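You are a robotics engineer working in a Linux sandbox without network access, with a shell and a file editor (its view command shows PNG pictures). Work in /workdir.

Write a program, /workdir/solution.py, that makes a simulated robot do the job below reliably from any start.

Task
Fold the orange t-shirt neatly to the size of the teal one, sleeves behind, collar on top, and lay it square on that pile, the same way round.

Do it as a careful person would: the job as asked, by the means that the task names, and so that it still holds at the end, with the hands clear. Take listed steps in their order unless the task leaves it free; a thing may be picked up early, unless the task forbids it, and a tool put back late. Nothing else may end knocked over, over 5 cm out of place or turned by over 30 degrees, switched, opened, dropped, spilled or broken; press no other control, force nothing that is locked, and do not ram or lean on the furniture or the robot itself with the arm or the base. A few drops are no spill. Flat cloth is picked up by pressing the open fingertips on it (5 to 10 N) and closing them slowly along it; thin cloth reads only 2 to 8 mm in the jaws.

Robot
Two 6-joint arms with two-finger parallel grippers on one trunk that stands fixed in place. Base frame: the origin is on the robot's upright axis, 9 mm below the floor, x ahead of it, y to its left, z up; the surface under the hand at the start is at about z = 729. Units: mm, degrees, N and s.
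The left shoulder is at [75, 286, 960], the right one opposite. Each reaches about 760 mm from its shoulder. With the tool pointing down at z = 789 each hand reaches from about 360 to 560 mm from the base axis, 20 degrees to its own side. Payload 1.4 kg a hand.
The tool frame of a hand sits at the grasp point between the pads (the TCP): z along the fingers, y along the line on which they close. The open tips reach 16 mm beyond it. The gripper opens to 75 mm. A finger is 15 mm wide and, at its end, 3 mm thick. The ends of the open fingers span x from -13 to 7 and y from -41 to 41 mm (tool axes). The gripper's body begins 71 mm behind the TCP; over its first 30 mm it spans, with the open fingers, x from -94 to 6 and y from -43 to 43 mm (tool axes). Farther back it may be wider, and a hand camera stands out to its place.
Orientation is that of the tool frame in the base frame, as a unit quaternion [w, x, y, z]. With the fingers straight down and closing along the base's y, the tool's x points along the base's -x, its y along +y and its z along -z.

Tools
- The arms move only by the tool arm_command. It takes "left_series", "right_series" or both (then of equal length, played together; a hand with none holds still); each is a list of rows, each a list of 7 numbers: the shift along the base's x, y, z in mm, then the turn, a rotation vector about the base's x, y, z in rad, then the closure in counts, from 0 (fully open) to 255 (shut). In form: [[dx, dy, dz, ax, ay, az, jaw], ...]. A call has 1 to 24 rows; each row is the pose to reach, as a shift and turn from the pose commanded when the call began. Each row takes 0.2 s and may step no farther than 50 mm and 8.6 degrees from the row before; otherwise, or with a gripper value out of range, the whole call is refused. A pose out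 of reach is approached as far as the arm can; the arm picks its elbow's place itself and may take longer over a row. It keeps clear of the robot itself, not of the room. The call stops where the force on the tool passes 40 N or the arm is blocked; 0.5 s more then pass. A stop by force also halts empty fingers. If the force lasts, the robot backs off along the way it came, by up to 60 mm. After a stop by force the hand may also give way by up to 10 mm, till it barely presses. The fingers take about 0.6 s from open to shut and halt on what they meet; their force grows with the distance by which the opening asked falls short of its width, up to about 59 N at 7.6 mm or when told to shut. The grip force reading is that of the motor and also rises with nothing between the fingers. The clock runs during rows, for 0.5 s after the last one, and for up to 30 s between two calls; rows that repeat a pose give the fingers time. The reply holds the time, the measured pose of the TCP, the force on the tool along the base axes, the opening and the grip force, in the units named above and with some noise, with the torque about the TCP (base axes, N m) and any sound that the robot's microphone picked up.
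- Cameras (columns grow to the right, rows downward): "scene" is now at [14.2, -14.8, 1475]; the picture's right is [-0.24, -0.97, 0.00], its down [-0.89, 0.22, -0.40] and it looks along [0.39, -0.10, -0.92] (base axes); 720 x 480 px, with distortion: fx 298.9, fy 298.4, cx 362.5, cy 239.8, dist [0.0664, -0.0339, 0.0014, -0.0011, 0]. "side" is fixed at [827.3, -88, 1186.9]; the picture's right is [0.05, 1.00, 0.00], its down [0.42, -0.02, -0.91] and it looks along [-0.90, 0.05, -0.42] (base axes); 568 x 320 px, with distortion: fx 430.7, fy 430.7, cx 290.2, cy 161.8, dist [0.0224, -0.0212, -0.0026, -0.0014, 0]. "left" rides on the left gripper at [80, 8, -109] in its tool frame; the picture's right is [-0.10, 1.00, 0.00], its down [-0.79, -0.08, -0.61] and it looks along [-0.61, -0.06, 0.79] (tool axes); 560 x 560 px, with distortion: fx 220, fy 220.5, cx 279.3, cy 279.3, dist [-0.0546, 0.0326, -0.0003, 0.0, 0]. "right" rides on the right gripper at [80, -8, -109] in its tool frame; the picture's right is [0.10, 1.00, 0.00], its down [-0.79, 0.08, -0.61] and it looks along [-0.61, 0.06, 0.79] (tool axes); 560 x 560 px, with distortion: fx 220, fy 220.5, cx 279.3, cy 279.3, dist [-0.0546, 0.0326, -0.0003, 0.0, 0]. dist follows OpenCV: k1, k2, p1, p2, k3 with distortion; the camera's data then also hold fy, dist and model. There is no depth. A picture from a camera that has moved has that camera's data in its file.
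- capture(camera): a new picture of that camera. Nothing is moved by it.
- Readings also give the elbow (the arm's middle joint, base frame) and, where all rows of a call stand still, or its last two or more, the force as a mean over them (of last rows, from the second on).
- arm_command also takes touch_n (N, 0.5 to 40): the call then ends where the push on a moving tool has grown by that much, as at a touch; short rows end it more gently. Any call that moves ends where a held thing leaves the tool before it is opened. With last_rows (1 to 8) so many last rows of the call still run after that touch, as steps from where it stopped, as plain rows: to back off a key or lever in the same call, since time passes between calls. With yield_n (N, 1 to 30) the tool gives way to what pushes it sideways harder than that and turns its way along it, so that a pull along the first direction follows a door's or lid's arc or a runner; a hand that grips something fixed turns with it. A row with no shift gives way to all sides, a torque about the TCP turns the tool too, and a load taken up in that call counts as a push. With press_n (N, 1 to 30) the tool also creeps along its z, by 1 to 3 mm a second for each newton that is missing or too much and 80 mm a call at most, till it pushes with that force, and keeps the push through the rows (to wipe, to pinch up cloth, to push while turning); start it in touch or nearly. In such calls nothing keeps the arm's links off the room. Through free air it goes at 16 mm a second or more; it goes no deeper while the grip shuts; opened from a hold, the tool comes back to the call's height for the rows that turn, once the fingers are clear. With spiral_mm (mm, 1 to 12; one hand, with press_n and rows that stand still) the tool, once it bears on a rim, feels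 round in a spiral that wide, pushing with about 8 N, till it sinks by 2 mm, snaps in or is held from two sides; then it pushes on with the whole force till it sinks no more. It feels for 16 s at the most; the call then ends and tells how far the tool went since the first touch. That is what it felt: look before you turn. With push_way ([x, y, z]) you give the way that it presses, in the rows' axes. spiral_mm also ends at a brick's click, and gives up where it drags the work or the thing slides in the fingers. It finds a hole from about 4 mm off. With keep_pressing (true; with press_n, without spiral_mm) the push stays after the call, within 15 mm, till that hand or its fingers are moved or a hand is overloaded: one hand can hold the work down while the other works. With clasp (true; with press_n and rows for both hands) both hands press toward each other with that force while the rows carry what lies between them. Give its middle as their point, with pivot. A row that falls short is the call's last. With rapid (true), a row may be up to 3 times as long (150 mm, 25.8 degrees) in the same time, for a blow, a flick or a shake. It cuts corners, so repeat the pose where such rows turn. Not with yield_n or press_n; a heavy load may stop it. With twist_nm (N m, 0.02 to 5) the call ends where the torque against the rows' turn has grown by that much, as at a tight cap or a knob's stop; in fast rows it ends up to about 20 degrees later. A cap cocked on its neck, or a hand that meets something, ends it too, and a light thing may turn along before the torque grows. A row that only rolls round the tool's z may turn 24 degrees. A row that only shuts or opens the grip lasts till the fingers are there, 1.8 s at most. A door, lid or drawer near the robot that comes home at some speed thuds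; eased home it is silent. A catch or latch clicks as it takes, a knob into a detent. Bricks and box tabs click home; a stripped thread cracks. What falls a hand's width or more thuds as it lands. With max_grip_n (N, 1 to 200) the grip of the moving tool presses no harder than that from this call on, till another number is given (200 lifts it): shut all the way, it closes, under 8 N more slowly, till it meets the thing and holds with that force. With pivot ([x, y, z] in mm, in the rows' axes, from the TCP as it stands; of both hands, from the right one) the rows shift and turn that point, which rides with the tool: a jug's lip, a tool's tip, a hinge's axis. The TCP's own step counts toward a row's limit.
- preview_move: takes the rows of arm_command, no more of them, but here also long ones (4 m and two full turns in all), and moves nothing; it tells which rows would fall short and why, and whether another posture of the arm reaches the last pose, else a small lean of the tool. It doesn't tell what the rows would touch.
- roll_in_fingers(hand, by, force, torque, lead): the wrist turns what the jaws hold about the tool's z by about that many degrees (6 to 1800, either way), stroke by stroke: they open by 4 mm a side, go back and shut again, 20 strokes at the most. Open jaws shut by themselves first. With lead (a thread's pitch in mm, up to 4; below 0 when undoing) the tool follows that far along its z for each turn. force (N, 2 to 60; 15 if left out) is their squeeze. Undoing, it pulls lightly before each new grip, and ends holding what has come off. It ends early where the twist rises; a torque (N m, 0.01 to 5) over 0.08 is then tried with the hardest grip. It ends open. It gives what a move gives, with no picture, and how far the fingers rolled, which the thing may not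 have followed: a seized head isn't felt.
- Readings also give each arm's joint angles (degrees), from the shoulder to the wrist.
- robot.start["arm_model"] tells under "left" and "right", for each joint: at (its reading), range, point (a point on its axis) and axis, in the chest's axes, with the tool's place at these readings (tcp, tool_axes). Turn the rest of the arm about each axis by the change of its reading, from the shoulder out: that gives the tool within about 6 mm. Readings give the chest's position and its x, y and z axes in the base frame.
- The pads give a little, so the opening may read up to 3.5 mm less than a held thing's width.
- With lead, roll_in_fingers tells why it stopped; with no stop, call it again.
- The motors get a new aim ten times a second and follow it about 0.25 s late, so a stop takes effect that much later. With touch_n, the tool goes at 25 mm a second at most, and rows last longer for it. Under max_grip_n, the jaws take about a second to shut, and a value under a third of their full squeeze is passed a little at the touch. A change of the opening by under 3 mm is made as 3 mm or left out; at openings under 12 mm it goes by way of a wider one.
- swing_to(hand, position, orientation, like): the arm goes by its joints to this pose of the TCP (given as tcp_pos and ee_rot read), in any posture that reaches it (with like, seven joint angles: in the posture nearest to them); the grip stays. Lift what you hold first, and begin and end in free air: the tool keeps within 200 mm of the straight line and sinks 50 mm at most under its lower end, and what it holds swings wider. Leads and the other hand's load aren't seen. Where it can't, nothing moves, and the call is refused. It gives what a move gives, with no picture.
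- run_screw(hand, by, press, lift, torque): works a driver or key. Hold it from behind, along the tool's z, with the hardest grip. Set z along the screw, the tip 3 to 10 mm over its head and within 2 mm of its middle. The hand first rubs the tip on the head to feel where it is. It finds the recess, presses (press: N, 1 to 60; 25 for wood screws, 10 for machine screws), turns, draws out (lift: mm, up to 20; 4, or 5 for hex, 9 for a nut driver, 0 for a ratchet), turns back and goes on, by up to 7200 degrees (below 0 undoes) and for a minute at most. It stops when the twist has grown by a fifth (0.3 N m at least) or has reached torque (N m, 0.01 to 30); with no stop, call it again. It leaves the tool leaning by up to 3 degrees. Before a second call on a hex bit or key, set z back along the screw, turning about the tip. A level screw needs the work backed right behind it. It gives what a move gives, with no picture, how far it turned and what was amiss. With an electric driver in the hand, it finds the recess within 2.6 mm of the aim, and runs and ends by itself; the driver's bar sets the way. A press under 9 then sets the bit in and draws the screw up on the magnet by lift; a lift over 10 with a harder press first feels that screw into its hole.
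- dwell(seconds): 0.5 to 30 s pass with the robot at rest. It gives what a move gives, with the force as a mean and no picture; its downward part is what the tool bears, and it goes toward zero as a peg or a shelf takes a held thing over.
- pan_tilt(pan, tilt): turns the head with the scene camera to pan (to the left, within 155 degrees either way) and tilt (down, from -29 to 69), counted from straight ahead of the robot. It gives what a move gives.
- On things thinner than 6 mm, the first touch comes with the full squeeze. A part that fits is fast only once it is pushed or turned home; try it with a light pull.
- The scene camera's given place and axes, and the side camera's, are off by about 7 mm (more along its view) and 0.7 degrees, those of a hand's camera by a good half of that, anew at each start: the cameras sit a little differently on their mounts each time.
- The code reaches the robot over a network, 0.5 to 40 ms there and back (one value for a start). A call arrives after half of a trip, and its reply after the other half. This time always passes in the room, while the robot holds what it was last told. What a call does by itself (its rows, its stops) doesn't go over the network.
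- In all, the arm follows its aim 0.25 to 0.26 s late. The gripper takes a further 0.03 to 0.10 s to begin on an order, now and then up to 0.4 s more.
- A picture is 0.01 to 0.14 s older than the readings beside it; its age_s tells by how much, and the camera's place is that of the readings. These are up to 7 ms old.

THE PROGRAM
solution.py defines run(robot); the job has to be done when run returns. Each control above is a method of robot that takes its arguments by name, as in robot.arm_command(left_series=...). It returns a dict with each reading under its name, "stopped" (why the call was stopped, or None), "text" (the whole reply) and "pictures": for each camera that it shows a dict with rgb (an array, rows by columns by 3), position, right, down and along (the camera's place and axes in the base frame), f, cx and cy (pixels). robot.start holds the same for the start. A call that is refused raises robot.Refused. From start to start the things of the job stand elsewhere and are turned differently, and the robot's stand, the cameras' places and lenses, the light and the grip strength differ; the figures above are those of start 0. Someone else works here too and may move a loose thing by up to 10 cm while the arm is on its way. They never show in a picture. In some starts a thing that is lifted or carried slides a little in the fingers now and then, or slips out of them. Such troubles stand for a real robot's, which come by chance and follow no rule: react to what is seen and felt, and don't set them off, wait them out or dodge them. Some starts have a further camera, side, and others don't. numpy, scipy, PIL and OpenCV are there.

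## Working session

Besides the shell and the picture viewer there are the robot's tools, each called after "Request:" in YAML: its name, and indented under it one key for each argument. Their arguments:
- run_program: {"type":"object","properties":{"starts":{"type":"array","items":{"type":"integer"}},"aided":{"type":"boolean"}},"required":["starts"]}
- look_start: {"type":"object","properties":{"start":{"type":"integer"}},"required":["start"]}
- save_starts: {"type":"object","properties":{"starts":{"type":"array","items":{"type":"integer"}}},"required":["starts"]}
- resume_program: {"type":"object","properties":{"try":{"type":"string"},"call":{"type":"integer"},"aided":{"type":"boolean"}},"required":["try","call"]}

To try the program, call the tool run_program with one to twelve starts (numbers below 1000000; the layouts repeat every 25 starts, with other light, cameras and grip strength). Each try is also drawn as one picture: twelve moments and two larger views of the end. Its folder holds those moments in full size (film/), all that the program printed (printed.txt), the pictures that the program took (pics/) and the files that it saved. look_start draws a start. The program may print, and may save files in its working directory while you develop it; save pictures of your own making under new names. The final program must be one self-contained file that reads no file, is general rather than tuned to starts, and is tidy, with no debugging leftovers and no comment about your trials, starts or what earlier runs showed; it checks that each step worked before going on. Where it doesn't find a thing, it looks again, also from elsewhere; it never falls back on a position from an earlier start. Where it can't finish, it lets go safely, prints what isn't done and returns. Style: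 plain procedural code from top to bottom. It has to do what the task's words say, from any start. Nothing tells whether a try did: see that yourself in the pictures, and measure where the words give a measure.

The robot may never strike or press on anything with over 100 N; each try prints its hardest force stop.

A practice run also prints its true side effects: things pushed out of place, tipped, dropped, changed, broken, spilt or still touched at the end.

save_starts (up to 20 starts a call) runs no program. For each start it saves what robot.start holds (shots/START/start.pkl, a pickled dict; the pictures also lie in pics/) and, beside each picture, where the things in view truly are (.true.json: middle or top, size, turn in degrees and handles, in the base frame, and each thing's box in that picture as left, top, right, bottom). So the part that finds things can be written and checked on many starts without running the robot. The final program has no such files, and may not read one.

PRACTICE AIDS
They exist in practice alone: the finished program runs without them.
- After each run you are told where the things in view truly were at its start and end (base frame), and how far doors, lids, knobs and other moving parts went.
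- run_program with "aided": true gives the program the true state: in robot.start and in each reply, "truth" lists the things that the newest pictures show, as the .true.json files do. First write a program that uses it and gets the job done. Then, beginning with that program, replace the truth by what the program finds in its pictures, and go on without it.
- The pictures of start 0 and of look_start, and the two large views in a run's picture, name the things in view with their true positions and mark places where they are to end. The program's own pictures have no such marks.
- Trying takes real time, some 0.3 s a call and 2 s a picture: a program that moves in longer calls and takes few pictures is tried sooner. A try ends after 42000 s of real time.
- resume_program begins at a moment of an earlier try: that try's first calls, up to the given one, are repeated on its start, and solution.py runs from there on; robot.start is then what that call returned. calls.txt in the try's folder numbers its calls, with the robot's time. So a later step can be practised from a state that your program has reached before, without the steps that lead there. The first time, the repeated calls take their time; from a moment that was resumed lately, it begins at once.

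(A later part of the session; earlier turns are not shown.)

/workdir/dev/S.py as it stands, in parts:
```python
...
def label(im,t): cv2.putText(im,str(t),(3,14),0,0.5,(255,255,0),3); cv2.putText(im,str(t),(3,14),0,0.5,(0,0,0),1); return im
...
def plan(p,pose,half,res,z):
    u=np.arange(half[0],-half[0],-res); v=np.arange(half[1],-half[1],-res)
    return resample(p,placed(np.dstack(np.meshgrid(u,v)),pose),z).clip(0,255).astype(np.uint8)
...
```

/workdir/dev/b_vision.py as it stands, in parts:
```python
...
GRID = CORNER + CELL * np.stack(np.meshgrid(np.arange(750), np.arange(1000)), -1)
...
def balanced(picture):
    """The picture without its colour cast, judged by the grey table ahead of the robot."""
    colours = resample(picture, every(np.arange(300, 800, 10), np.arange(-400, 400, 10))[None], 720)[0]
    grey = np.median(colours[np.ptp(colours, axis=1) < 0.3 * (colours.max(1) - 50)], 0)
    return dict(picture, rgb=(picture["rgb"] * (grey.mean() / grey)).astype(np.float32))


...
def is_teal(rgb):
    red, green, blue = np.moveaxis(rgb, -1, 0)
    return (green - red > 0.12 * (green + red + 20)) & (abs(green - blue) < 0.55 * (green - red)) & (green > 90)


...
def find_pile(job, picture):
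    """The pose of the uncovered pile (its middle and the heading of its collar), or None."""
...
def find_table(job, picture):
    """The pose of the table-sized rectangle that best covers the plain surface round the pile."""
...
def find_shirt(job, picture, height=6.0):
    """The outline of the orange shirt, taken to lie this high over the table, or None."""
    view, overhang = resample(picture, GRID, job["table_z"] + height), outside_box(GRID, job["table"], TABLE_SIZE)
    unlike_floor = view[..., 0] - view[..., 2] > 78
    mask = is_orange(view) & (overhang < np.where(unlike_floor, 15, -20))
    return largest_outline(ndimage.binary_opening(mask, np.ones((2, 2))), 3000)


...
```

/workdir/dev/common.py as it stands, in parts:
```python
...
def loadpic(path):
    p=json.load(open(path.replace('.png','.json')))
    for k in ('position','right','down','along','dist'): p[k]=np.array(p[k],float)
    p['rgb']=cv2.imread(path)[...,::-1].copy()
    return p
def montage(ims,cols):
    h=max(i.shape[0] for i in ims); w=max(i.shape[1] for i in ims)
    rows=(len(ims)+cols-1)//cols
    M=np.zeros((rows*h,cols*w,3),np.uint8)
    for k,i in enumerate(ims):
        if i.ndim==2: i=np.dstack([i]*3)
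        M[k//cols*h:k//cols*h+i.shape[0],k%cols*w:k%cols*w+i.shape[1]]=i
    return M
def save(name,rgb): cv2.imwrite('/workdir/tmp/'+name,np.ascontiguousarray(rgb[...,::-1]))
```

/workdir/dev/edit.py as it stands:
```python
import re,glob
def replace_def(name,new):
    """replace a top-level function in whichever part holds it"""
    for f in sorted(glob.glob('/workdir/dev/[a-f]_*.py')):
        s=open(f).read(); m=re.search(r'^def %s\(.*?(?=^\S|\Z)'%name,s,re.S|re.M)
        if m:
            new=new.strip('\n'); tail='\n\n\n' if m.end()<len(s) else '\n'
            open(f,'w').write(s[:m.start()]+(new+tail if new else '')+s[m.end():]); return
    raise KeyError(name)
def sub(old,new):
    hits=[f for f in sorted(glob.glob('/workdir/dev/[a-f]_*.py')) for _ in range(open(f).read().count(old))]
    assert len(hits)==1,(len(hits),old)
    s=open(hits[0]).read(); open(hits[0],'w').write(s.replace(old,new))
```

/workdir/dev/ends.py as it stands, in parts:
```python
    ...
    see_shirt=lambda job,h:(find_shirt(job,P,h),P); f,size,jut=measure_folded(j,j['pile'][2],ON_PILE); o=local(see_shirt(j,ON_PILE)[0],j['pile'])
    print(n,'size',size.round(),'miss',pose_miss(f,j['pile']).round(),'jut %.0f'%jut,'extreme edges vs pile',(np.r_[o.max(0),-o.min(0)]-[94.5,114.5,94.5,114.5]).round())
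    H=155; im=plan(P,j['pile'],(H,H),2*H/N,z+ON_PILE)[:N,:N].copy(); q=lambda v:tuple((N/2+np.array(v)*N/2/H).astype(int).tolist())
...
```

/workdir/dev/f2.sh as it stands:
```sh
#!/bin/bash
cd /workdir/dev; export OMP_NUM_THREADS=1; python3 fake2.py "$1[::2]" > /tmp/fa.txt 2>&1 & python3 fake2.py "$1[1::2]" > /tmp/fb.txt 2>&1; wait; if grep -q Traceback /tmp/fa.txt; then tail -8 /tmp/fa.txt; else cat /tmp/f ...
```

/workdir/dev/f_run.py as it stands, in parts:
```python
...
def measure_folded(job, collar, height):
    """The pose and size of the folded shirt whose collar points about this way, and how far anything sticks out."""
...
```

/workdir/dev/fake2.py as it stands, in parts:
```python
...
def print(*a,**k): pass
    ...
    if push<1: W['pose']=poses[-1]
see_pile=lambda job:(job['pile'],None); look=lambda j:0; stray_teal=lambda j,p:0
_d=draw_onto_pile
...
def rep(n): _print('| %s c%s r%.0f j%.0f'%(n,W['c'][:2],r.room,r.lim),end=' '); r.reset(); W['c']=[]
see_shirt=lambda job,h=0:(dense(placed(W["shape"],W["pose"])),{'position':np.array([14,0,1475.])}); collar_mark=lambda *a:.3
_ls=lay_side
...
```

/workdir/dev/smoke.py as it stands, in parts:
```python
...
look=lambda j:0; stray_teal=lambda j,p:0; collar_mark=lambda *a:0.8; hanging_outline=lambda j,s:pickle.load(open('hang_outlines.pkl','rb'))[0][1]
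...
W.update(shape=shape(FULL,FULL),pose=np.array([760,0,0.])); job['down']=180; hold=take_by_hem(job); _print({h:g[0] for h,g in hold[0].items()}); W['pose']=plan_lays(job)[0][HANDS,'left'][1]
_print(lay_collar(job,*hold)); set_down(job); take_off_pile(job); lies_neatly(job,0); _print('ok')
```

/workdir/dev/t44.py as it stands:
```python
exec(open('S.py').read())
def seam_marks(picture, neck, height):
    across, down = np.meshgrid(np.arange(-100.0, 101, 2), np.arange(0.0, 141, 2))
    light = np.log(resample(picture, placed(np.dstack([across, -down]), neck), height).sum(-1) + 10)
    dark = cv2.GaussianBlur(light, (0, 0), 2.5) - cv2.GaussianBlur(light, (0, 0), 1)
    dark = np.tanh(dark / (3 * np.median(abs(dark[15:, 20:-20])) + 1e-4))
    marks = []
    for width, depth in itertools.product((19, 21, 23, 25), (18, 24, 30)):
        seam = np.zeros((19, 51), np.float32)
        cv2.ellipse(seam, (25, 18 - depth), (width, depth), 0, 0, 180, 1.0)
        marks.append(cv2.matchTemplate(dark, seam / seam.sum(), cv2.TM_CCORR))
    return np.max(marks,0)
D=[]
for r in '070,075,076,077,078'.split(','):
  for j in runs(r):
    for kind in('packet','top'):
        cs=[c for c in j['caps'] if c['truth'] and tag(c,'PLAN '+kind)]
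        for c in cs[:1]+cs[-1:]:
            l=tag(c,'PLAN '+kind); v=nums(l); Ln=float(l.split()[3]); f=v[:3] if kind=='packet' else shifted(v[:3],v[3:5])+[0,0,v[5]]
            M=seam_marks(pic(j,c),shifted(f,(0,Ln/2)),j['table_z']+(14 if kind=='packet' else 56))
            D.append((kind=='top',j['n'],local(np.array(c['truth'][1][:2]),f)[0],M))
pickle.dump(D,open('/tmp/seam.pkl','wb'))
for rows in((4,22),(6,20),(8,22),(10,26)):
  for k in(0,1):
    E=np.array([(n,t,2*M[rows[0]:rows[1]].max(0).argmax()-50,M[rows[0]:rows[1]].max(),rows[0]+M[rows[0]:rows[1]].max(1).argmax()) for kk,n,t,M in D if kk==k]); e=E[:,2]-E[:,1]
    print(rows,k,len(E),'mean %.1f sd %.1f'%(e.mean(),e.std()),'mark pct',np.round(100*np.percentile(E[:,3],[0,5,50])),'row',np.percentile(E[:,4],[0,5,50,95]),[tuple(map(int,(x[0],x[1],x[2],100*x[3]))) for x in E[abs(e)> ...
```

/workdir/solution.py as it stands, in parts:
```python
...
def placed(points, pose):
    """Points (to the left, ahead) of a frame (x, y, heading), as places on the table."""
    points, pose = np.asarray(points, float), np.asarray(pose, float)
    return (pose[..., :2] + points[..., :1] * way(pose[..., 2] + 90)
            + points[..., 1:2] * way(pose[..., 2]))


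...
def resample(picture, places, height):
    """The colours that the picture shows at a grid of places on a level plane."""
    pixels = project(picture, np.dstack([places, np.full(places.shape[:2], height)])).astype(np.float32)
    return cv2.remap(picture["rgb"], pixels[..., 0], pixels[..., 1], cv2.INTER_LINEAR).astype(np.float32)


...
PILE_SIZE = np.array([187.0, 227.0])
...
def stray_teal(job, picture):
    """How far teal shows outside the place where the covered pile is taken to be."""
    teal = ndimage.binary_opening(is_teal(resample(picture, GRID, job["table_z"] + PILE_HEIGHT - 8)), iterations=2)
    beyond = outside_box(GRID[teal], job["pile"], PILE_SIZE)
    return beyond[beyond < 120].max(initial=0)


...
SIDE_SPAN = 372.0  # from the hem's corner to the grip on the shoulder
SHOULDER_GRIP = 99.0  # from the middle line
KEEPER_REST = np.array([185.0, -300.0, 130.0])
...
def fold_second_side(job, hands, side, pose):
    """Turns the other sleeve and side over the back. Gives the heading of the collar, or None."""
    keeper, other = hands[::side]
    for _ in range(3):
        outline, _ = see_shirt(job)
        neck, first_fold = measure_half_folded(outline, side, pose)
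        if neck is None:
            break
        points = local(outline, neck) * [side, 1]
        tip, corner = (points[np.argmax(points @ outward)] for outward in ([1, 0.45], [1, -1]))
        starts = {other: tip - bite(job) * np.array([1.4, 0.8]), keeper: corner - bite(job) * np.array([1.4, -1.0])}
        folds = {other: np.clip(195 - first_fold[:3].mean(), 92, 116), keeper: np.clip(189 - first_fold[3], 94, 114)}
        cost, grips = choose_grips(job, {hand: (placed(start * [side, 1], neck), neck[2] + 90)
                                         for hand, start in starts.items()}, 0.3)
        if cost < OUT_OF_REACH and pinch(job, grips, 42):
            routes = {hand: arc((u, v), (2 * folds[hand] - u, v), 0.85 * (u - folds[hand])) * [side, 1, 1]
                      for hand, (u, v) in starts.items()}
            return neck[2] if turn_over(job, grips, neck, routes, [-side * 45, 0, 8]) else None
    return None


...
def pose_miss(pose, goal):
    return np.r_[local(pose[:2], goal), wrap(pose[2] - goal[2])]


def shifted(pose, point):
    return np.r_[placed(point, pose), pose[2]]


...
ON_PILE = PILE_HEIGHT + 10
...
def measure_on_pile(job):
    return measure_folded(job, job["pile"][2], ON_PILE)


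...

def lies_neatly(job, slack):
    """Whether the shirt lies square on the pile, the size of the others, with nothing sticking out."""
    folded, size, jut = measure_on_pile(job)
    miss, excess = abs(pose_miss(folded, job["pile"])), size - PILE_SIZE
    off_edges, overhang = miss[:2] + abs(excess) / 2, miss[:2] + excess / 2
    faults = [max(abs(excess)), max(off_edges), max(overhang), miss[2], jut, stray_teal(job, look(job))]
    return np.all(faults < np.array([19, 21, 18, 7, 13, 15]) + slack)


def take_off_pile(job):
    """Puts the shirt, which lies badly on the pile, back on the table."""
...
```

View /workdir/tmp/m.png

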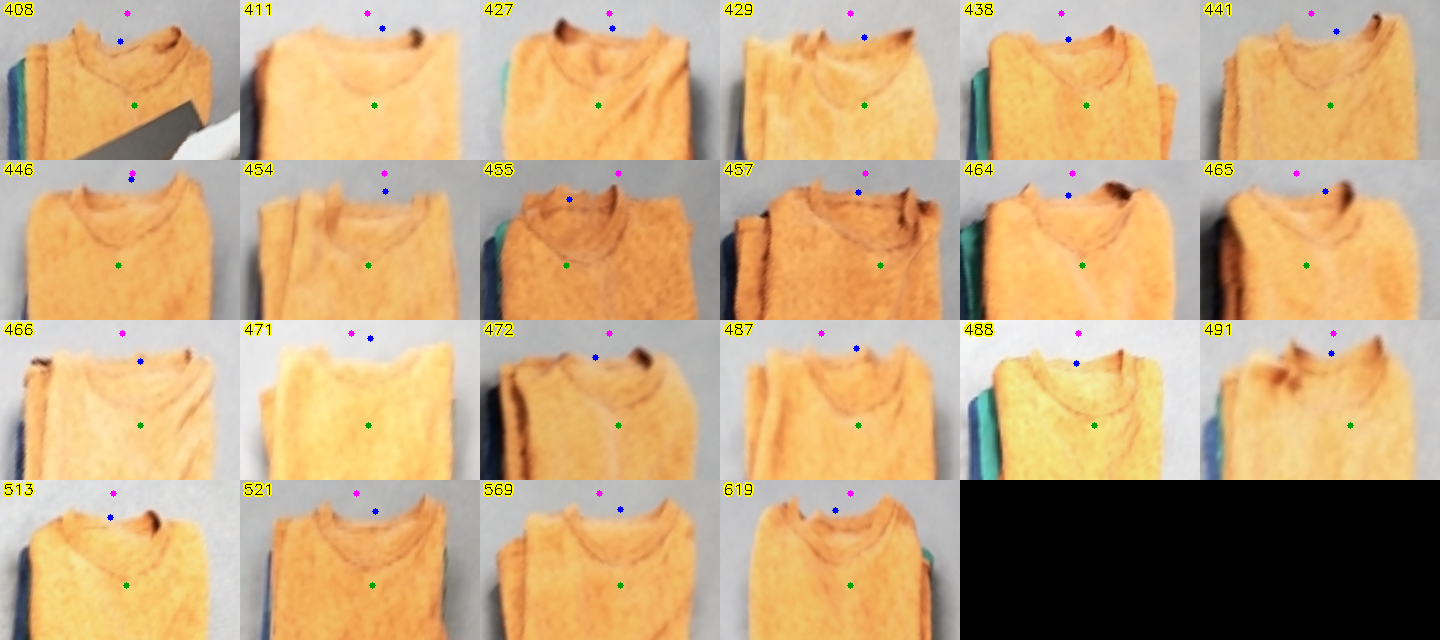

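```bash
cd /workdir/dev && cat > /tmp/e5.py <<'EOF'
exec(open('/workdir/dev/edit.py').read())
replace_def('collar_mark','''
def seam_marks(picture, neck, height):
    """How clearly the deep seam of the front collar shows, in steps of 2 mm down from this pose and across it."""
    across, down = np.meshgrid(np.arange(-100.0, 101, 2), np.arange(0.0, 141, 2))
    light = np.log(resample(picture, placed(np.dstack([across, -down]), neck), height).sum(-1) + 10)
    dark = cv2.GaussianBlur(light, (0, 0), 2.5) - cv2.GaussianBlur(light, (0, 0), 1)
    dark = np.tanh(dark / (3 * np.median(abs(dark[15:, 20:-20])) + 1e-4))
    marks = []
    for width, depth in itertools.product((19, 21, 23, 25), (18, 24, 30)):
        seam = np.zeros((19, 51), np.float32)
        cv2.ellipse(seam, (25, 18 - depth), (width, depth), 0, 0, 180, 1.0)
        marks.append(cv2.matchTemplate(dark, seam / seam.sum(), cv2.TM_CCORR))
    return np.max(marks, 0)


def collar_mark(picture, neck, height):
    """How clearly that seam shows straight below the pose between the collar's points."""
    return seam_marks(picture, neck, height)[10:26, 19:32].max()


def collar_offset(picture, top, height):
    """How far that seam lies to the side of the pose in the middle of a folded shirt's top edge."""
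    return abs(2 * seam_marks(picture, top, height)[4:22].max(0).argmax() - 50)
''')
replace_def('lies_neatly','''
def lies_neatly(job, slack):
    """Whether the shirt lies square on the pile, the size of the others, collar in the middle, nothing sticking out."""
    (folded, size, jut), picture = measure_on_pile(job), look(job)
    miss, excess = abs(pose_miss(folded, job["pile"])), size - PILE_SIZE
    off_edges, overhang = miss[:2] + abs(excess) / 2, miss[:2] + excess / 2
    off_middle = collar_offset(picture, shifted(folded, (0, size[1] / 2)), job["table_z"] + ON_PILE + 4)
    faults = [max(abs(excess)), max(off_edges), max(overhang), miss[2], jut, off_middle, stray_teal(job, picture)]
    return np.all(faults < np.array([19, 21, 18, 7, 13, 29, 15]) + slack)
''')
sub('SHOULDER_GRIP = 99.0','SHOULDER_GRIP = 94.0')
sub('np.clip(195 - first_fold[:3].mean(), 92, 116)','np.clip(198 - first_fold[:3].mean(), 96, 118)')
EOF
python3 /tmp/e5.py && ./final.sh && sed -i 's/stray_teal=lambda j,p:0/stray_teal=collar_offset=lambda *a:0/' smoke.py fake2.py && python3 smoke.py | tail -1 && ./f2.sh "[0,19]"
sed -i "s/'jut %.0f'%jut,/'jut %.0f'%jut,'collar',collar_offset(P,shifted(f,(0,size[1]\/2)),z+ON_PILE+4),/" ends.py
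python3 ends.py 079 "{700:(725,),702:(722,),704:(716,),706:(714,),708:(730,),710:(717,),712:(712,),714:(718,),716:(728,),718:(722,),720:(726,),722:(725,)}" | sed 's/size.*collar/collar/; s/extreme.*//' | tr '\n' ';'; mkdir -p bak/r80; cp [a-f]_*.py ../solution.py bak/r80/
```

```text
1758 lines; longest 120 ; over 120: 0
1751:            print("Not done: the pile is not back in its place.")
1757:    print(f"Not done: {undone}." if undone else "The t-shirt lies folded on the pile.")
ok
 0 t l | S1a c[17] r53 j4 | S1a c[12] r138 j4 | S2 c[8] r73 j4 | H c[188,63] r19 j4 [552 -74  25]True 1| T c[] r404 j6 
19 t r | S1a c[10] r53 j4 | S1a c[22] r32 j4 | S2 c[14] r82 j4 | H c[14867,116] r21 j4 [481  75 310]True 3| T c[] r256 j-18 
700 collar 10 ;702 collar 2 ;704 collar 40 ;706 collar 16 ;708 collar 18 ;710 collar 4 ;712 collar 2 ;714 collar 2 ;716 collar 16 ;718 collar 38 ;720 collar 2 ;722 collar 14 ;
```

```bash
cd /workdir/dev && cat > story.py <<'EOF'
"""story.py RUN START z [first last step]: plan views of an unaided run's scene pictures"""
exec(open('S.py').read())
fs=sorted(glob.glob(f'/workdir/runs/{sys.argv[1]}_start{sys.argv[2]}/pics/*scene.png'),key=lambda f:int(os.path.basename(f).split('_')[0]))
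a=[int(x) for x in sys.argv[4:]] or [12,999,1]; ims=[]
for f in fs[slice(*a)]:
    ims.append(label(plan(loadpic(f),[500,0,0],(640,380),7,float(sys.argv[3])).copy(),os.path.basename(f).split('_')[0]))
print(len(fs)); save('m.png',montage(ims,8))
EOF
python3 story.py 079 708 730
```

```text
59
```

View /workdir/tmp/m.png

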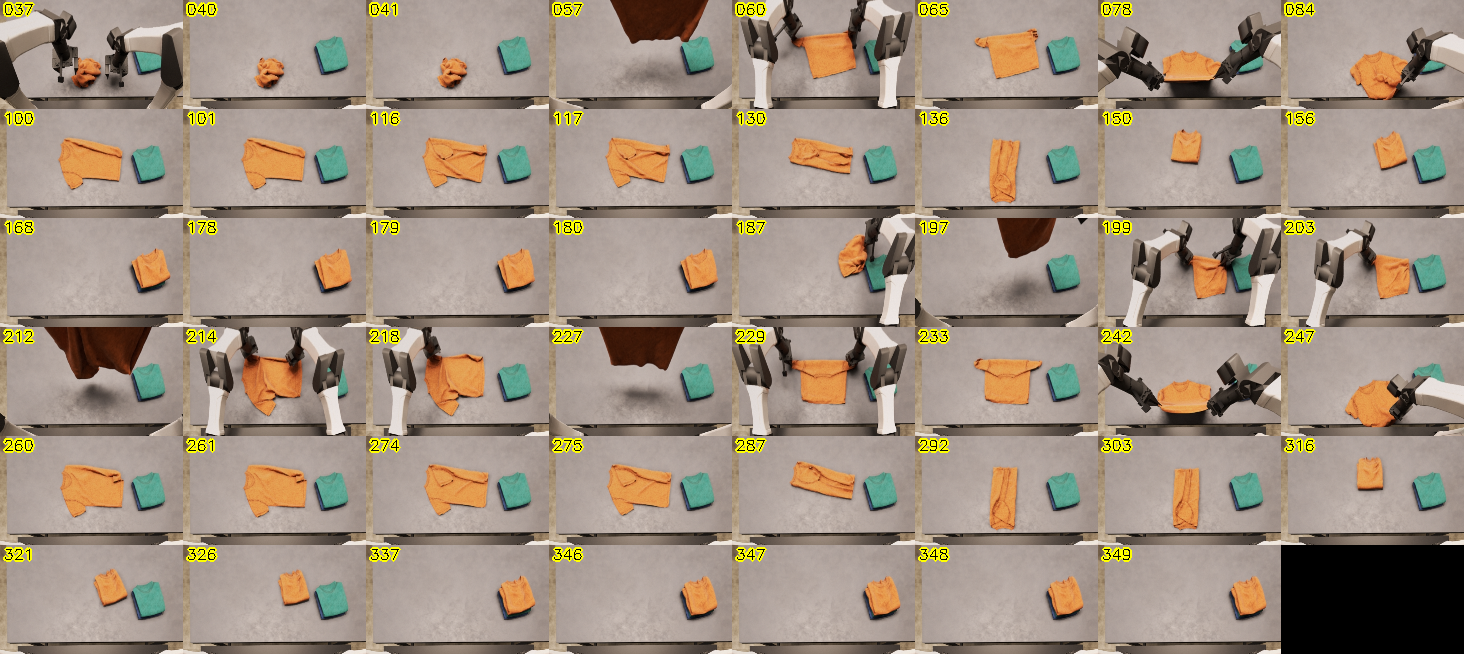

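```bash
cd /workdir/dev && python3 - <<'EOF'
import pickle,numpy as np
D=[d for d in pickle.load(open('/tmp/seam.pkl','rb')) if d[0]]; off=2*np.arange(51)-50
for k in (0,0.002,0.003,0.004,0.006):
    E=np.array([(n,t,off[(M[4:22].max(0)-k*abs(off)).argmax()]) for _,n,t,M in D]); print(k,'sd %.1f'%(E[:,2]-E[:,1]).std(),[tuple(map(int,e)) for e in E[abs(E[:,2])>=28]])
EOF
cat > /tmp/e6.py <<'EOF'
exec(open('/workdir/dev/edit.py').read())
sub('''    return abs(2 * seam_marks(picture, top, height)[4:22].max(0).argmax() - 50)
''','''    offsets = abs(np.arange(-50, 51, 2))
    return offsets[np.argmax(seam_marks(picture, top, height)[4:22].max(0) - 0.003 * offsets)]
''')
EOF
python3 /tmp/e6.py; python3 ends.py 079 "{700:(725,),704:(716,),706:(714,),708:(730,),716:(728,),718:(722,),722:(725,)}" | sed 's/size.*collar/collar/; s/extreme.*//' | tr '\n' ';'
```

```text
0 sd 10.4 [(403, -25, -28), (411, -24, -28), (423, -21, -32), (423, -20, -32), (454, -25, -36), (455, 30, 34), (457, -20, -44), (457, -18, -40), (491, -11, -34), (491, -11, -30)]
0.002 sd 9.8 [(403, -25, -28), (411, -24, -28), (423, -21, -32), (423, -20, -32), (455, 30, 34), (457, -18, -40)]
0.003 sd 10.4 [(411, -24, -28), (423, -21, -32), (423, -20, -32), (455, 30, 34), (457, -18, -40)]
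0.004 sd 10.5 [(411, -24, -28), (423, -21, -32), (423, -20, -32), (455, 30, 34), (457, -18, -40)]
0.006 sd 10.7 [(423, -20, -32), (455, 30, 34), (457, -18, -40)]
700 collar 10 ;704 collar 16 ;706 collar 16 ;708 collar 18 ;716 collar 16 ;718 collar 38 ;722 collar 14 ;
```

```bash
cd /workdir/dev && ./final.sh && python3 smoke.py | tail -1 && cp [a-f]_*.py ../solution.py bak/r80/ && grep -c "0.003 \* offsets" ../solution.py
```

```text
1759 lines; longest 120 ; over 120: 0
1752:            print("Not done: the pile is not back in its place.")
1758:    print(f"Not done: {undone}." if undone else "The t-shirt lies folded on the pile.")
ok
1
```

Request:
run_program:
  starts: [701,703,705,707,709,711,713,715,717,719,721,723]
  aided: false

```text
start 701: the program ran to its end; ended at 325 s after 170 calls; force stops 0; side effects: none; picture: runs/080_start701/film.png
truly, at the start (base frame, mm): orange t-shirt middle [417.0, 59.0, 760.0], its own corners (two of the hem, then the upper outer ends) [[392.0, 86.0, 731.0], [403.0, 39.0, 731.0], [379.0, -24.0, 731.0], [488.0, 123.0, 731.0]], the middle of its top edge [470.0, 20.0, 731.0], 21% lying open; folded teal t-shirt middle [266.0, -283.0, 761.0], turned -121.0 degrees; folded blue t-shirt middle [271.0, -276.0, 740.0], turned -123.0 degrees
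truly, at the end (base frame, mm): orange t-shirt middle [281.0, -274.0, 783.0], its own corners (two of the hem, then the upper outer ends) [[353.0, -305.0, 776.0], [357.0, -366.0, 784.0], [259.0, -251.0, 781.0], [260.0, -322.0, 786.0]], the middle of its top edge [380.0, -331.0, 778.0], 26% lying open; folded teal t-shirt middle [291.0, -281.0, 761.0], turned -121.0 degrees; folded blue t-shirt middle [302.0, -276.0, 740.0], turned -121.0 degrees
The t-shirt lies folded on the pile.

start 703: the program ran to its end; ended at 306 s after 160 calls; force stops 0; side effects: none; picture: runs/080_start703/film.png
truly, at the start (base frame, mm): orange t-shirt middle [358.0, -102.0, 749.0], its own corners (two of the hem, then the upper outer ends) [[323.0, -113.0, 721.0], [369.0, -123.0, 721.0], [417.0, -171.0, 720.0], [329.0, -11.0, 720.0]], the middle of its top edge [415.0, -70.0, 721.0], 21% lying open; folded teal t-shirt middle [417.0, -384.0, 750.0], turned -63.0 degrees; folded blue t-shirt middle [413.0, -386.0, 729.0], turned -66.0 degrees
truly, at the end (base frame, mm): orange t-shirt middle [418.0, -385.0, 773.0], its own corners (two of the hem, then the upper outer ends) [[496.0, -336.0, 767.0], [513.0, -363.0, 778.0], [402.0, -393.0, 769.0], [452.0, -425.0, 774.0]], the middle of its top edge [523.0, -352.0, 779.0], 26% lying open; folded teal t-shirt middle [417.0, -384.0, 750.0], turned -63.0 degrees; folded blue t-shirt middle [413.0, -386.0, 729.0], turned -66.0 degrees
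The t-shirt lies folded on the pile.

start 705: the program ran to its end; ended at 290 s after 151 calls; force stops 0; side effects: none; picture: runs/080_start705/film.png
truly, at the start (base frame, mm): orange t-shirt middle [486.0, 25.0, 754.0], its own corners (two of the hem, then the upper outer ends) [[449.0, 22.0, 726.0], [492.0, 2.0, 726.0], [528.0, -56.0, 725.0], [478.0, 120.0, 725.0]], the middle of its top edge [548.0, 43.0, 725.0], 21% lying open; folded teal t-shirt middle [432.0, -363.0, 755.0], turned -82.0 degrees; folded blue t-shirt middle [432.0, -357.0, 734.0], turned -84.0 degrees
truly, at the end (base frame, mm): orange t-shirt middle [427.0, -367.0, 777.0], its own corners (two of the hem, then the upper outer ends) [[520.0, -344.0, 772.0], [525.0, -415.0, 775.0], [401.0, -381.0, 771.0], [443.0, -410.0, 778.0]], the middle of its top edge [540.0, -322.0, 768.0], 29% lying open; folded teal t-shirt middle [431.0, -363.0, 755.0], turned -82.0 degrees; folded blue t-shirt middle [432.0, -357.0, 734.0], turned -84.0 degrees
The t-shirt lies folded on the pile.

start 707: the program ran to its end; ended at 1579 s after 768 calls; force stops 0; side effects: none; picture: runs/080_start707/film.png
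truly, at the start (base frame, mm): orange t-shirt middle [420.0, 0.0, 749.0], its own corners (two of the hem, then the upper outer ends) [[386.0, -14.0, 720.0], [433.0, -20.0, 720.0], [484.0, -64.0, 720.0], [384.0, 89.0, 720.0]], the middle of its top edge [474.0, 36.0, 720.0], 21% lying open; folded teal t-shirt middle [418.0, -330.0, 750.0], turned -67.0 degrees; folded blue t-shirt middle [414.0, -331.0, 729.0], turned -69.0 degrees
truly, at the end (base frame, mm): orange t-shirt middle [392.0, -314.0, 766.0], its own corners (two of the hem, then the upper outer ends) [[426.0, -207.0, 738.0], [474.0, -236.0, 764.0], [407.0, -267.0, 768.0], [429.0, -346.0, 781.0]], the middle of its top edge [499.0, -293.0, 758.0], 30% lying open; folded teal t-shirt middle [395.0, -350.0, 750.0], turned -64.0 degrees; folded blue t-shirt middle [394.0, -344.0, 729.0], turned -68.0 degrees
Not done: the t-shirt does not lie neatly on the pile.

start 709: the program ran to its end; ended at 334 s after 168 calls; force stops 0; side effects: none; picture: runs/080_start709/film.png
truly, at the start (base frame, mm): orange t-shirt middle [504.0, 80.0, 754.0], its own corners (two of the hem, then the upper outer ends) [[478.0, 106.0, 725.0], [489.0, 60.0, 725.0], [466.0, -3.0, 725.0], [573.0, 145.0, 725.0]], the middle of its top edge [557.0, 42.0, 725.0], 21% lying open; folded teal t-shirt middle [261.0, -183.0, 755.0], turned -136.0 degrees; folded blue t-shirt middle [262.0, -180.0, 734.0], turned -138.0 degrees
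truly, at the end (base frame, mm): orange t-shirt middle [287.0, -185.0, 777.0], its own corners (two of the hem, then the upper outer ends) [[357.0, -241.0, 771.0], [331.0, -263.0, 774.0], [311.0, -166.0, 773.0], [265.0, -211.0, 779.0]], the middle of its top edge [353.0, -276.0, 767.0], 28% lying open; folded teal t-shirt middle [291.0, -183.0, 755.0], turned -137.0 degrees; folded blue t-shirt middle [296.0, -184.0, 734.0], turned -138.0 degrees
The t-shirt lies folded on the pile.

start 711: the program ran to its end; ended at 1205 s after 561 calls; force stops 0; side effects: none; picture: runs/080_start711/film.png
truly, at the start (base frame, mm): orange t-shirt middle [468.0, 25.0, 758.0], its own corners (two of the hem, then the upper outer ends) [[432.0, 30.0, 730.0], [469.0, 0.0, 730.0], [489.0, -64.0, 729.0], [485.0, 119.0, 729.0]], the middle of its top edge [534.0, 26.0, 730.0], 21% lying open
truly, at the end (base frame, mm): orange t-shirt middle [521.0, -366.0, 782.0], its own corners (two of the hem, then the upper outer ends) [[596.0, -295.0, 777.0], [616.0, -342.0, 788.0], [512.0, -344.0, 777.0], [565.0, -380.0, 793.0]], the middle of its top edge [611.0, -319.0, 786.0], 27% lying open; folded teal t-shirt middle [522.0, -359.0, 759.0], turned -62.0 degrees
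The t-shirt lies folded on the pile.

start 713: the program ran to its end; ended at 927 s after 475 calls; force stops 0; side effects: none; picture: runs/080_start713/film.png
truly, at the start (base frame, mm): orange t-shirt middle [502.0, 3.0, 752.0], its own corners (two of the hem, then the upper outer ends) [[478.0, 32.0, 723.0], [486.0, -15.0, 723.0], [458.0, -77.0, 723.0], [576.0, 63.0, 723.0]], the middle of its top edge [552.0, -39.0, 723.0], 21% lying open; folded teal t-shirt middle [207.0, -337.0, 753.0], turned -104.0 degrees; folded blue t-shirt middle [203.0, -335.0, 732.0], turned -106.0 degrees
truly, at the end (base frame, mm): orange t-shirt middle [238.0, -356.0, 776.0], its own corners (two of the hem, then the upper outer ends) [[343.0, -320.0, 779.0], [316.0, -369.0, 772.0], [276.0, -302.0, 787.0], [257.0, -318.0, 779.0]], the middle of its top edge [340.0, -389.0, 769.0], 27% lying open; folded teal t-shirt middle [239.0, -350.0, 753.0], turned -99.0 degrees; folded blue t-shirt middle [241.0, -349.0, 732.0], turned -102.0 degrees
The t-shirt lies folded on the pile.

start 715: the program ran to its end; ended at 289 s after 155 calls; force stops 0; side effects: none; picture: runs/080_start715/film.png
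truly, at the start (base frame, mm): orange t-shirt middle [423.0, -165.0, 752.0], its own corners (two of the hem, then the upper outer ends) [[391.0, -181.0, 724.0], [438.0, -184.0, 724.0], [492.0, -225.0, 723.0], [382.0, -79.0, 723.0]], the middle of its top edge [476.0, -125.0, 724.0], 21% lying open; folded teal t-shirt middle [515.0, -638.0, 753.0], turned -61.0 degrees; folded blue t-shirt middle [510.0, -639.0, 732.0], turned -63.0 degrees
truly, at the end (base frame, mm): orange t-shirt middle [500.0, -623.0, 776.0], its own corners (two of the hem, then the upper outer ends) [[573.0, -566.0, 774.0], [569.0, -608.0, 772.0], [510.0, -562.0, 785.0], [460.0, -612.0, 777.0]], the middle of its top edge [600.0, -562.0, 765.0], 27% lying open; folded teal t-shirt middle [515.0, -638.0, 753.0], turned -61.0 degrees; folded blue t-shirt middle [510.0, -639.0, 732.0], turned -63.0 degrees
The t-shirt lies folded on the pile.

start 717: the program ran to its end; ended at 527 s after 268 calls; force stops 0; side effects: none; picture: runs/080_start717/film.png
truly, at the start (base frame, mm): orange t-shirt middle [589.0, 38.0, 755.0], its own corners (two of the hem, then the upper outer ends) [[559.0, 58.0, 726.0], [580.0, 16.0, 726.0], [571.0, -51.0, 726.0], [643.0, 117.0, 726.0]], the middle of its top edge [649.0, 13.0, 726.0], 21% lying open; folded teal t-shirt middle [313.0, -201.0, 756.0], turned -160.0 degrees; folded blue t-shirt middle [318.0, -193.0, 735.0], turned -163.0 degrees
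truly, at the end (base frame, mm): orange t-shirt middle [301.0, -194.0, 779.0], its own corners (two of the hem, then the upper outer ends) [[331.0, -251.0, 772.0], [300.0, -300.0, 780.0], [279.0, -155.0, 782.0], [275.0, -207.0, 787.0]], the middle of its top edge [324.0, -305.0, 773.0], 27% lying open; folded teal t-shirt middle [314.0, -205.0, 756.0], turned -159.0 degrees; folded blue t-shirt middle [320.0, -205.0, 735.0], turned -160.0 degrees
The t-shirt lies folded on the pile.

start 719: the program ran to its end; ended at 263 s after 154 calls; force stops 0; side effects: guest pile was pushed out of place; picture: runs/080_start719/film.png
truly, at the start (base frame, mm): orange t-shirt middle [436.0, 367.0, 741.0], its own corners (two of the hem, then the upper outer ends) [[419.0, 335.0, 713.0], [460.0, 359.0, 713.0], [527.0, 356.0, 713.0], [354.0, 415.0, 713.0]], the middle of its top edge [458.0, 429.0, 713.0], 21% lying open
truly, at the end (base frame, mm): orange t-shirt middle [475.0, 114.0, 726.0], its own corners (two of the hem, then the upper outer ends) [[644.0, -80.0, 714.0], [455.0, 55.0, 713.0], [389.0, 156.0, 713.0], [416.0, 144.0, 751.0]], the middle of its top edge [402.0, 254.0, 723.0], 35% lying open
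Not done: the t-shirt is not on the pile (the orange t-shirt was not found).

start 721: the program ran to its end; ended at 298 s after 156 calls; force stops 0; side effects: none; picture: runs/080_start721/film.png
truly, at the start (base frame, mm): orange t-shirt middle [434.0, 268.0, 753.0], its own corners (two of the hem, then the upper outer ends) [[398.0, 275.0, 724.0], [433.0, 244.0, 724.0], [451.0, 179.0, 724.0], [453.0, 362.0, 724.0]], the middle of its top edge [499.0, 268.0, 724.0], 21% lying open; folded teal t-shirt middle [458.0, -170.0, 754.0], turned -94.0 degrees; folded blue t-shirt middle [457.0, -169.0, 733.0], turned -96.0 degrees
truly, at the end (base frame, mm): orange t-shirt middle [455.0, -171.0, 775.0], its own corners (two of the hem, then the upper outer ends) [[545.0, -152.0, 771.0], [547.0, -207.0, 775.0], [455.0, -164.0, 769.0], [473.0, -222.0, 780.0]], the middle of its top edge [570.0, -184.0, 764.0], 28% lying open
The t-shirt lies folded on the pile.

start 723: the program ran to its end; ended at 408 s after 208 calls; force stops 0; side effects: none; picture: runs/080_start723/film.png
truly, at the start (base frame, mm): orange t-shirt middle [519.0, -94.0, 752.0], its own corners (two of the hem, then the upper outer ends) [[483.0, -98.0, 724.0], [526.0, -118.0, 724.0], [562.0, -175.0, 723.0], [511.0, 1.0, 723.0]], the middle of its top edge [582.0, -76.0, 724.0], 21% lying open; folded teal t-shirt middle [464.0, -458.0, 753.0], turned -110.0 degrees; folded blue t-shirt middle [462.0, -451.0, 732.0], turned -113.0 degrees
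truly, at the end (base frame, mm): orange t-shirt middle [462.0, -456.0, 776.0], its own corners (two of the hem, then the upper outer ends) [[554.0, -448.0, 776.0], [532.0, -480.0, 771.0], [522.0, -414.0, 783.0], [471.0, -507.0, 772.0]], the middle of its top edge [568.0, -511.0, 763.0], 27% lying open; folded teal t-shirt middle [464.0, -458.0, 753.0], turned -110.0 degrees; folded blue t-shirt middle [462.0, -451.0, 732.0], turned -113.0 degrees
The t-shirt lies folded on the pile.
```

```bash
cd /workdir/dev && python3 story.py 080 719 713; tail -22 ../runs/080_start719/calls.txt | tr '\n' ';'
```

```text
38
133 231.8 s arm_command;134 233.6 s arm_command;135 236.3 s arm_command;136 236.4 s capture;137 237.9 s pan_tilt;138 237.9 s capture;139 239.9 s pan_tilt;140 239.9 s capture;141 241.5 s pan_tilt;142 241.5 s capture;143 243.4 s pan_tilt;144 243.4 s capture;145 246.2 s pan_tilt;146 246.2 s capture;147 247.1 s arm_command;148 248.7 s arm_command;149 249.8 s arm_command;150 255.9 s arm_command;151 258.0 s arm_command;152 258.9 s arm_command;153 260.6 s arm_command;154 263.2 s arm_command;
```

View /workdir/tmp/m.png

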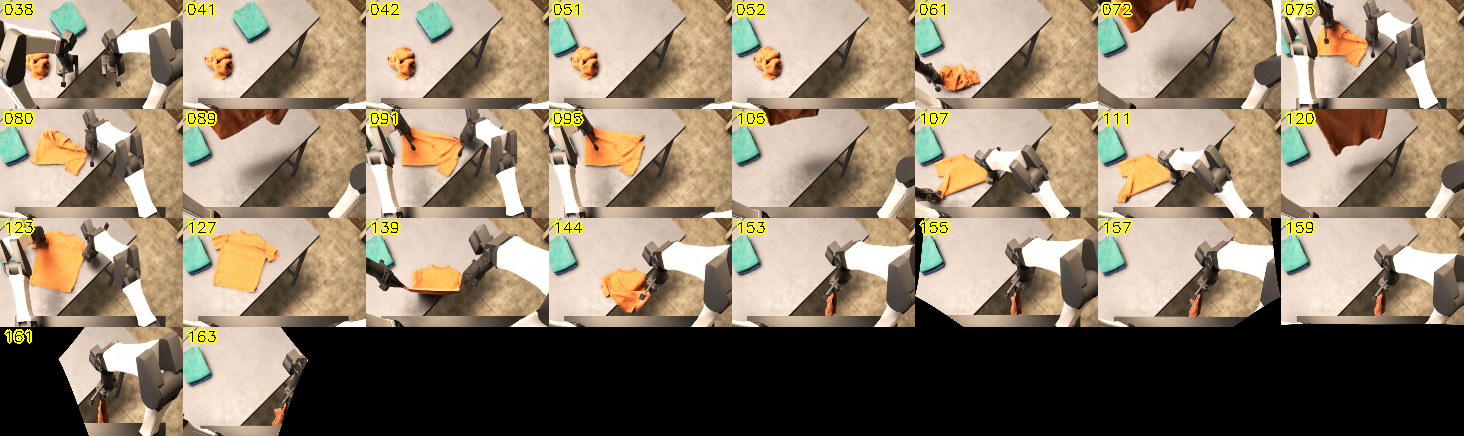

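```bash
cd /workdir/dev && sed -i 's/\[500,0,0\],(640,380),7/[500,-90,0],(480,330),7/; s/montage(ims,8)/montage(ims,11)/' story.py && python3 story.py 080 707 720
```

```text
126
```

View /workdir/tmp/m.png

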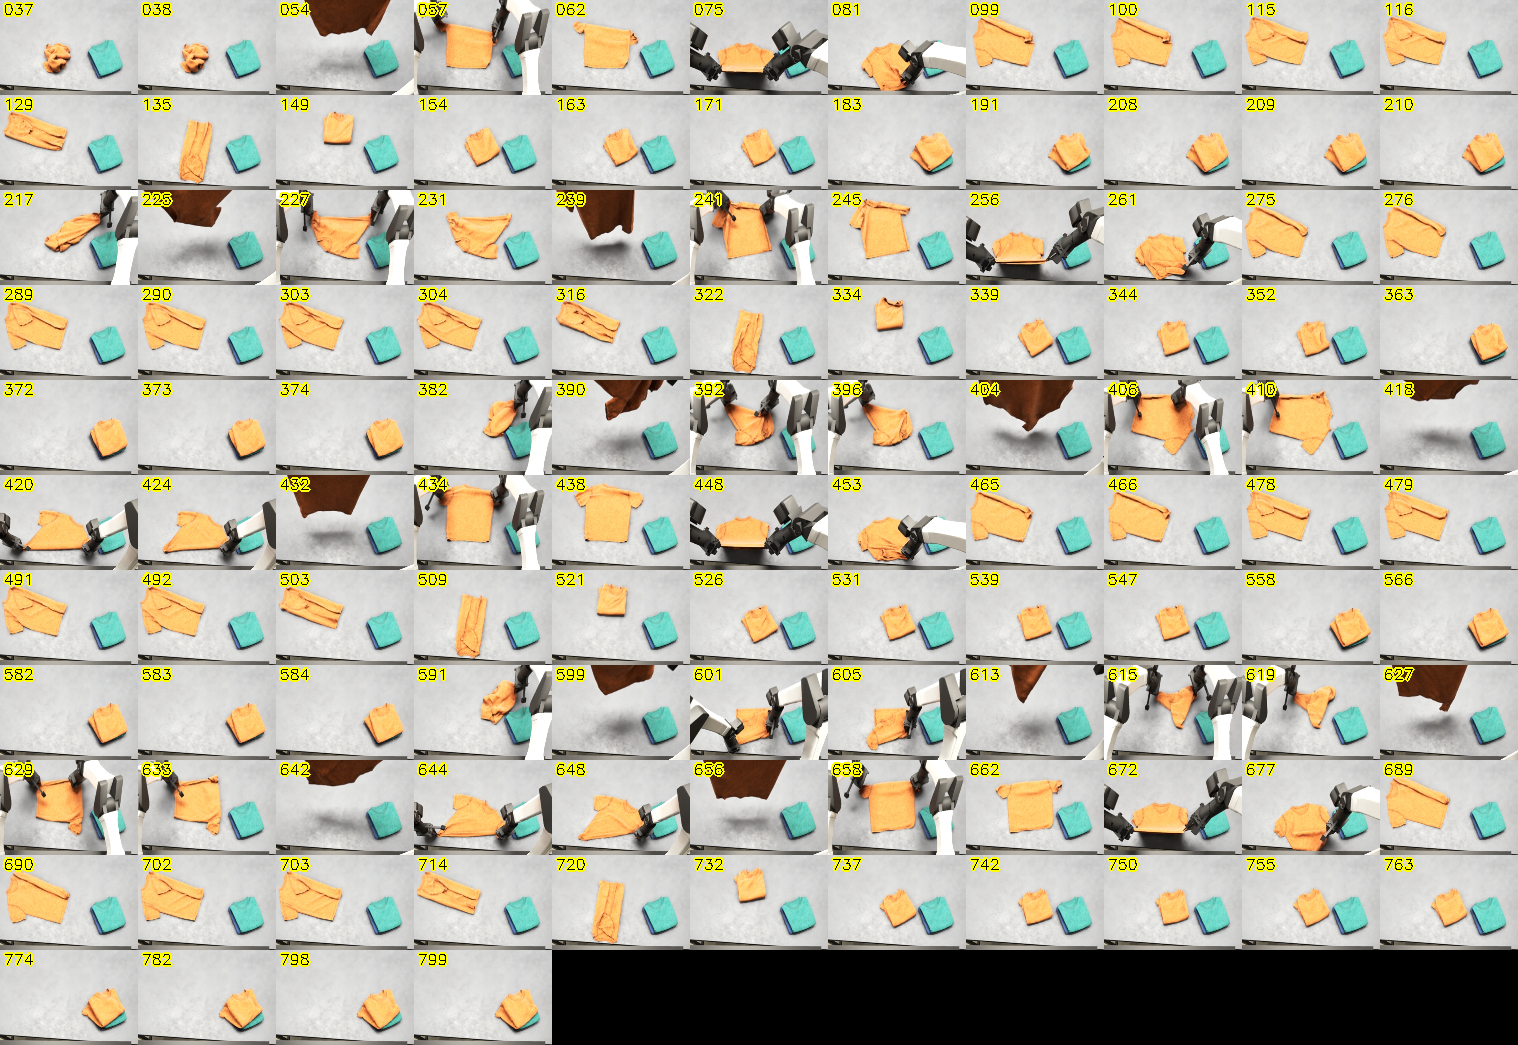

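```bash
cd /workdir/dev && cat > draws.py <<'EOF'
"""draws.py "[(run,start,z),...]": packet pictures beside/on the pile in unaided runs"""
exec(open('S.py').read())
ims=[]; N=150
for r,n,z in eval(sys.argv[1]):
    fs=sorted(glob.glob(f'/workdir/runs/{r:03d}_start{n}/pics/*scene.png'),key=lambda f:int(os.path.basename(f).split('_')[0]))[1:]
    j={'table_z':z,'pile':None}; P0=balanced(loadpic(fs[0])); j['pile']=find_pile(j,P0); j['table']=find_table(j,P0); S=[]; last=-9; pile=j['pile']
    for f in fs[14:]:
        k=int(os.path.basename(f).split('_')[0]); new=k-last>1; last=k
        if not new: continue
        P=balanced(loadpic(f)); o=find_shirt(j,P,20)
        if o is None: continue
        (c,(a,b),_)=cv2.minAreaRect(o.astype(np.float32))
        if not(160<min(a,b) and max(a,b)<290 and cv2.contourArea(o.astype(np.float32))>.74*a*b): S.append(None); continue
        t=is_teal(resample(P,GRID[::3,::3],z+34)).sum()*36
        if t>22000: pile=find_pile(dict(j,pile=pile),P); pile=j['pile'] if pile is None else pile
        S.append((k,P,o.mean(0),t<22000,pile))
    for i,s in enumerate(S):
        nx=S[i+1] if i+1<len(S) else None
        if s and i and S[i-1] and (s[3] or (nx and nx[3]) ):
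            k,P,c,on,pile=s; h=ON_PILE if on else 12; see_shirt=lambda job,h:(find_shirt(job,P,h),P); f,size,jut=measure_folded(j,pile[2],h); m=pose_miss(f,pile)
            im=plan(P,pile if on else np.r_[f[:2],pile[2]],(160,160),320/N,z+h)[:N,:N].copy(); q=lambda v:tuple((N/2+np.array(v)*N/320).astype(int).tolist())
            if on: cv2.rectangle(im,q((-94.5,-114.5)),q((94.5,114.5)),(0,0,255)); cv2.putText(im,'%d,%d,%d c%d'%(*m.round(),collar_offset(P,shifted(f,(0,size[1]/2)),z+56)),(30,95),0,.4,(0,0,0))
            cv2.putText(im,'%dx%d j%d'%(*size,jut),(30,80),0,.4,(0,0,0)); ims.append(label(im,'%d #%d +%d'%(n,k,k-S[i-1][0])))
save('m.png',montage(ims,10))
EOF
python3 draws.py "[(80,707,720),(80,711,729),(80,713,723),(79,708,730),(79,712,712),(79,720,726)]"
```

```text
(no output)
```

View /workdir/tmp/m.png

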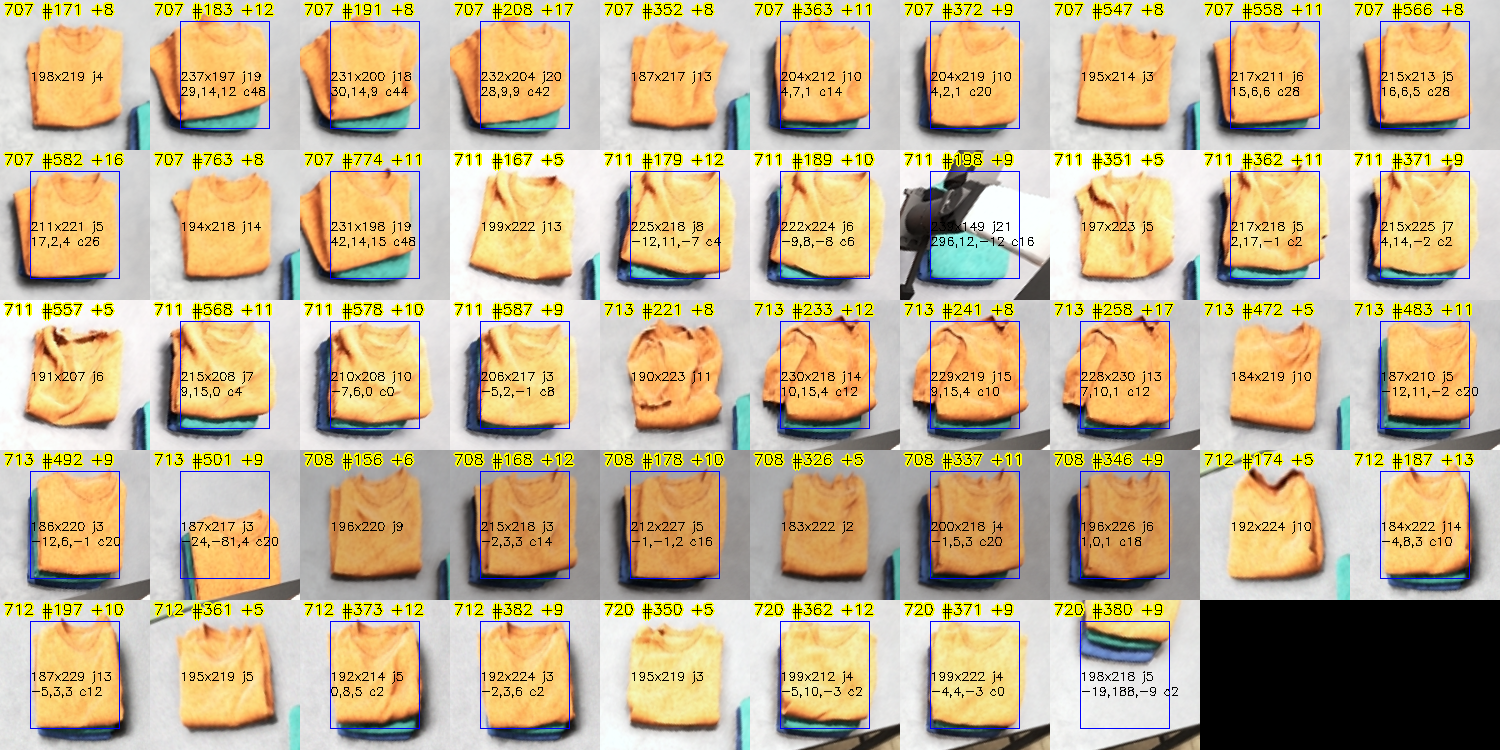

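```bash
cd /workdir/dev && cat > zoom.py <<'EOF'
"""zoom.py "[(run,start,z,[picture numbers]),...]" size cols"""
exec(open('S.py').read())
ims=[]; N=int(sys.argv[2])
for r,n,z,ks in eval(sys.argv[1]):
    fs={int(os.path.basename(f).split('_')[0]):f for f in glob.glob(f'/workdir/runs/{r:03d}_start{n}/pics/*scene.png')}; K=sorted(fs)
    j={'table_z':z,'pile':None}; P0=balanced(loadpic(fs[K[1]])); j['pile']=find_pile(j,P0); j['table']=find_table(j,P0)
    for k in K:
        if k in ks and k-1 not in fs:
            P=balanced(loadpic(fs[k])); o=find_shirt(j,P,8)
            if o is not None: ims.append(label(plan(P,np.r_[(o.min(0)+o.max(0))/2,0],(260,260),520/N,z+8)[:N,:N].copy(),'%d #%d'%(n,k)))
save('m.png',montage(ims,int(sys.argv[3])))
EOF
python3 zoom.py "[(80,713,723,range(75,215)),(80,711,729,range(100,165)),(80,711,729,range(505,555))]" 185 8
```

```text
(no output)
```

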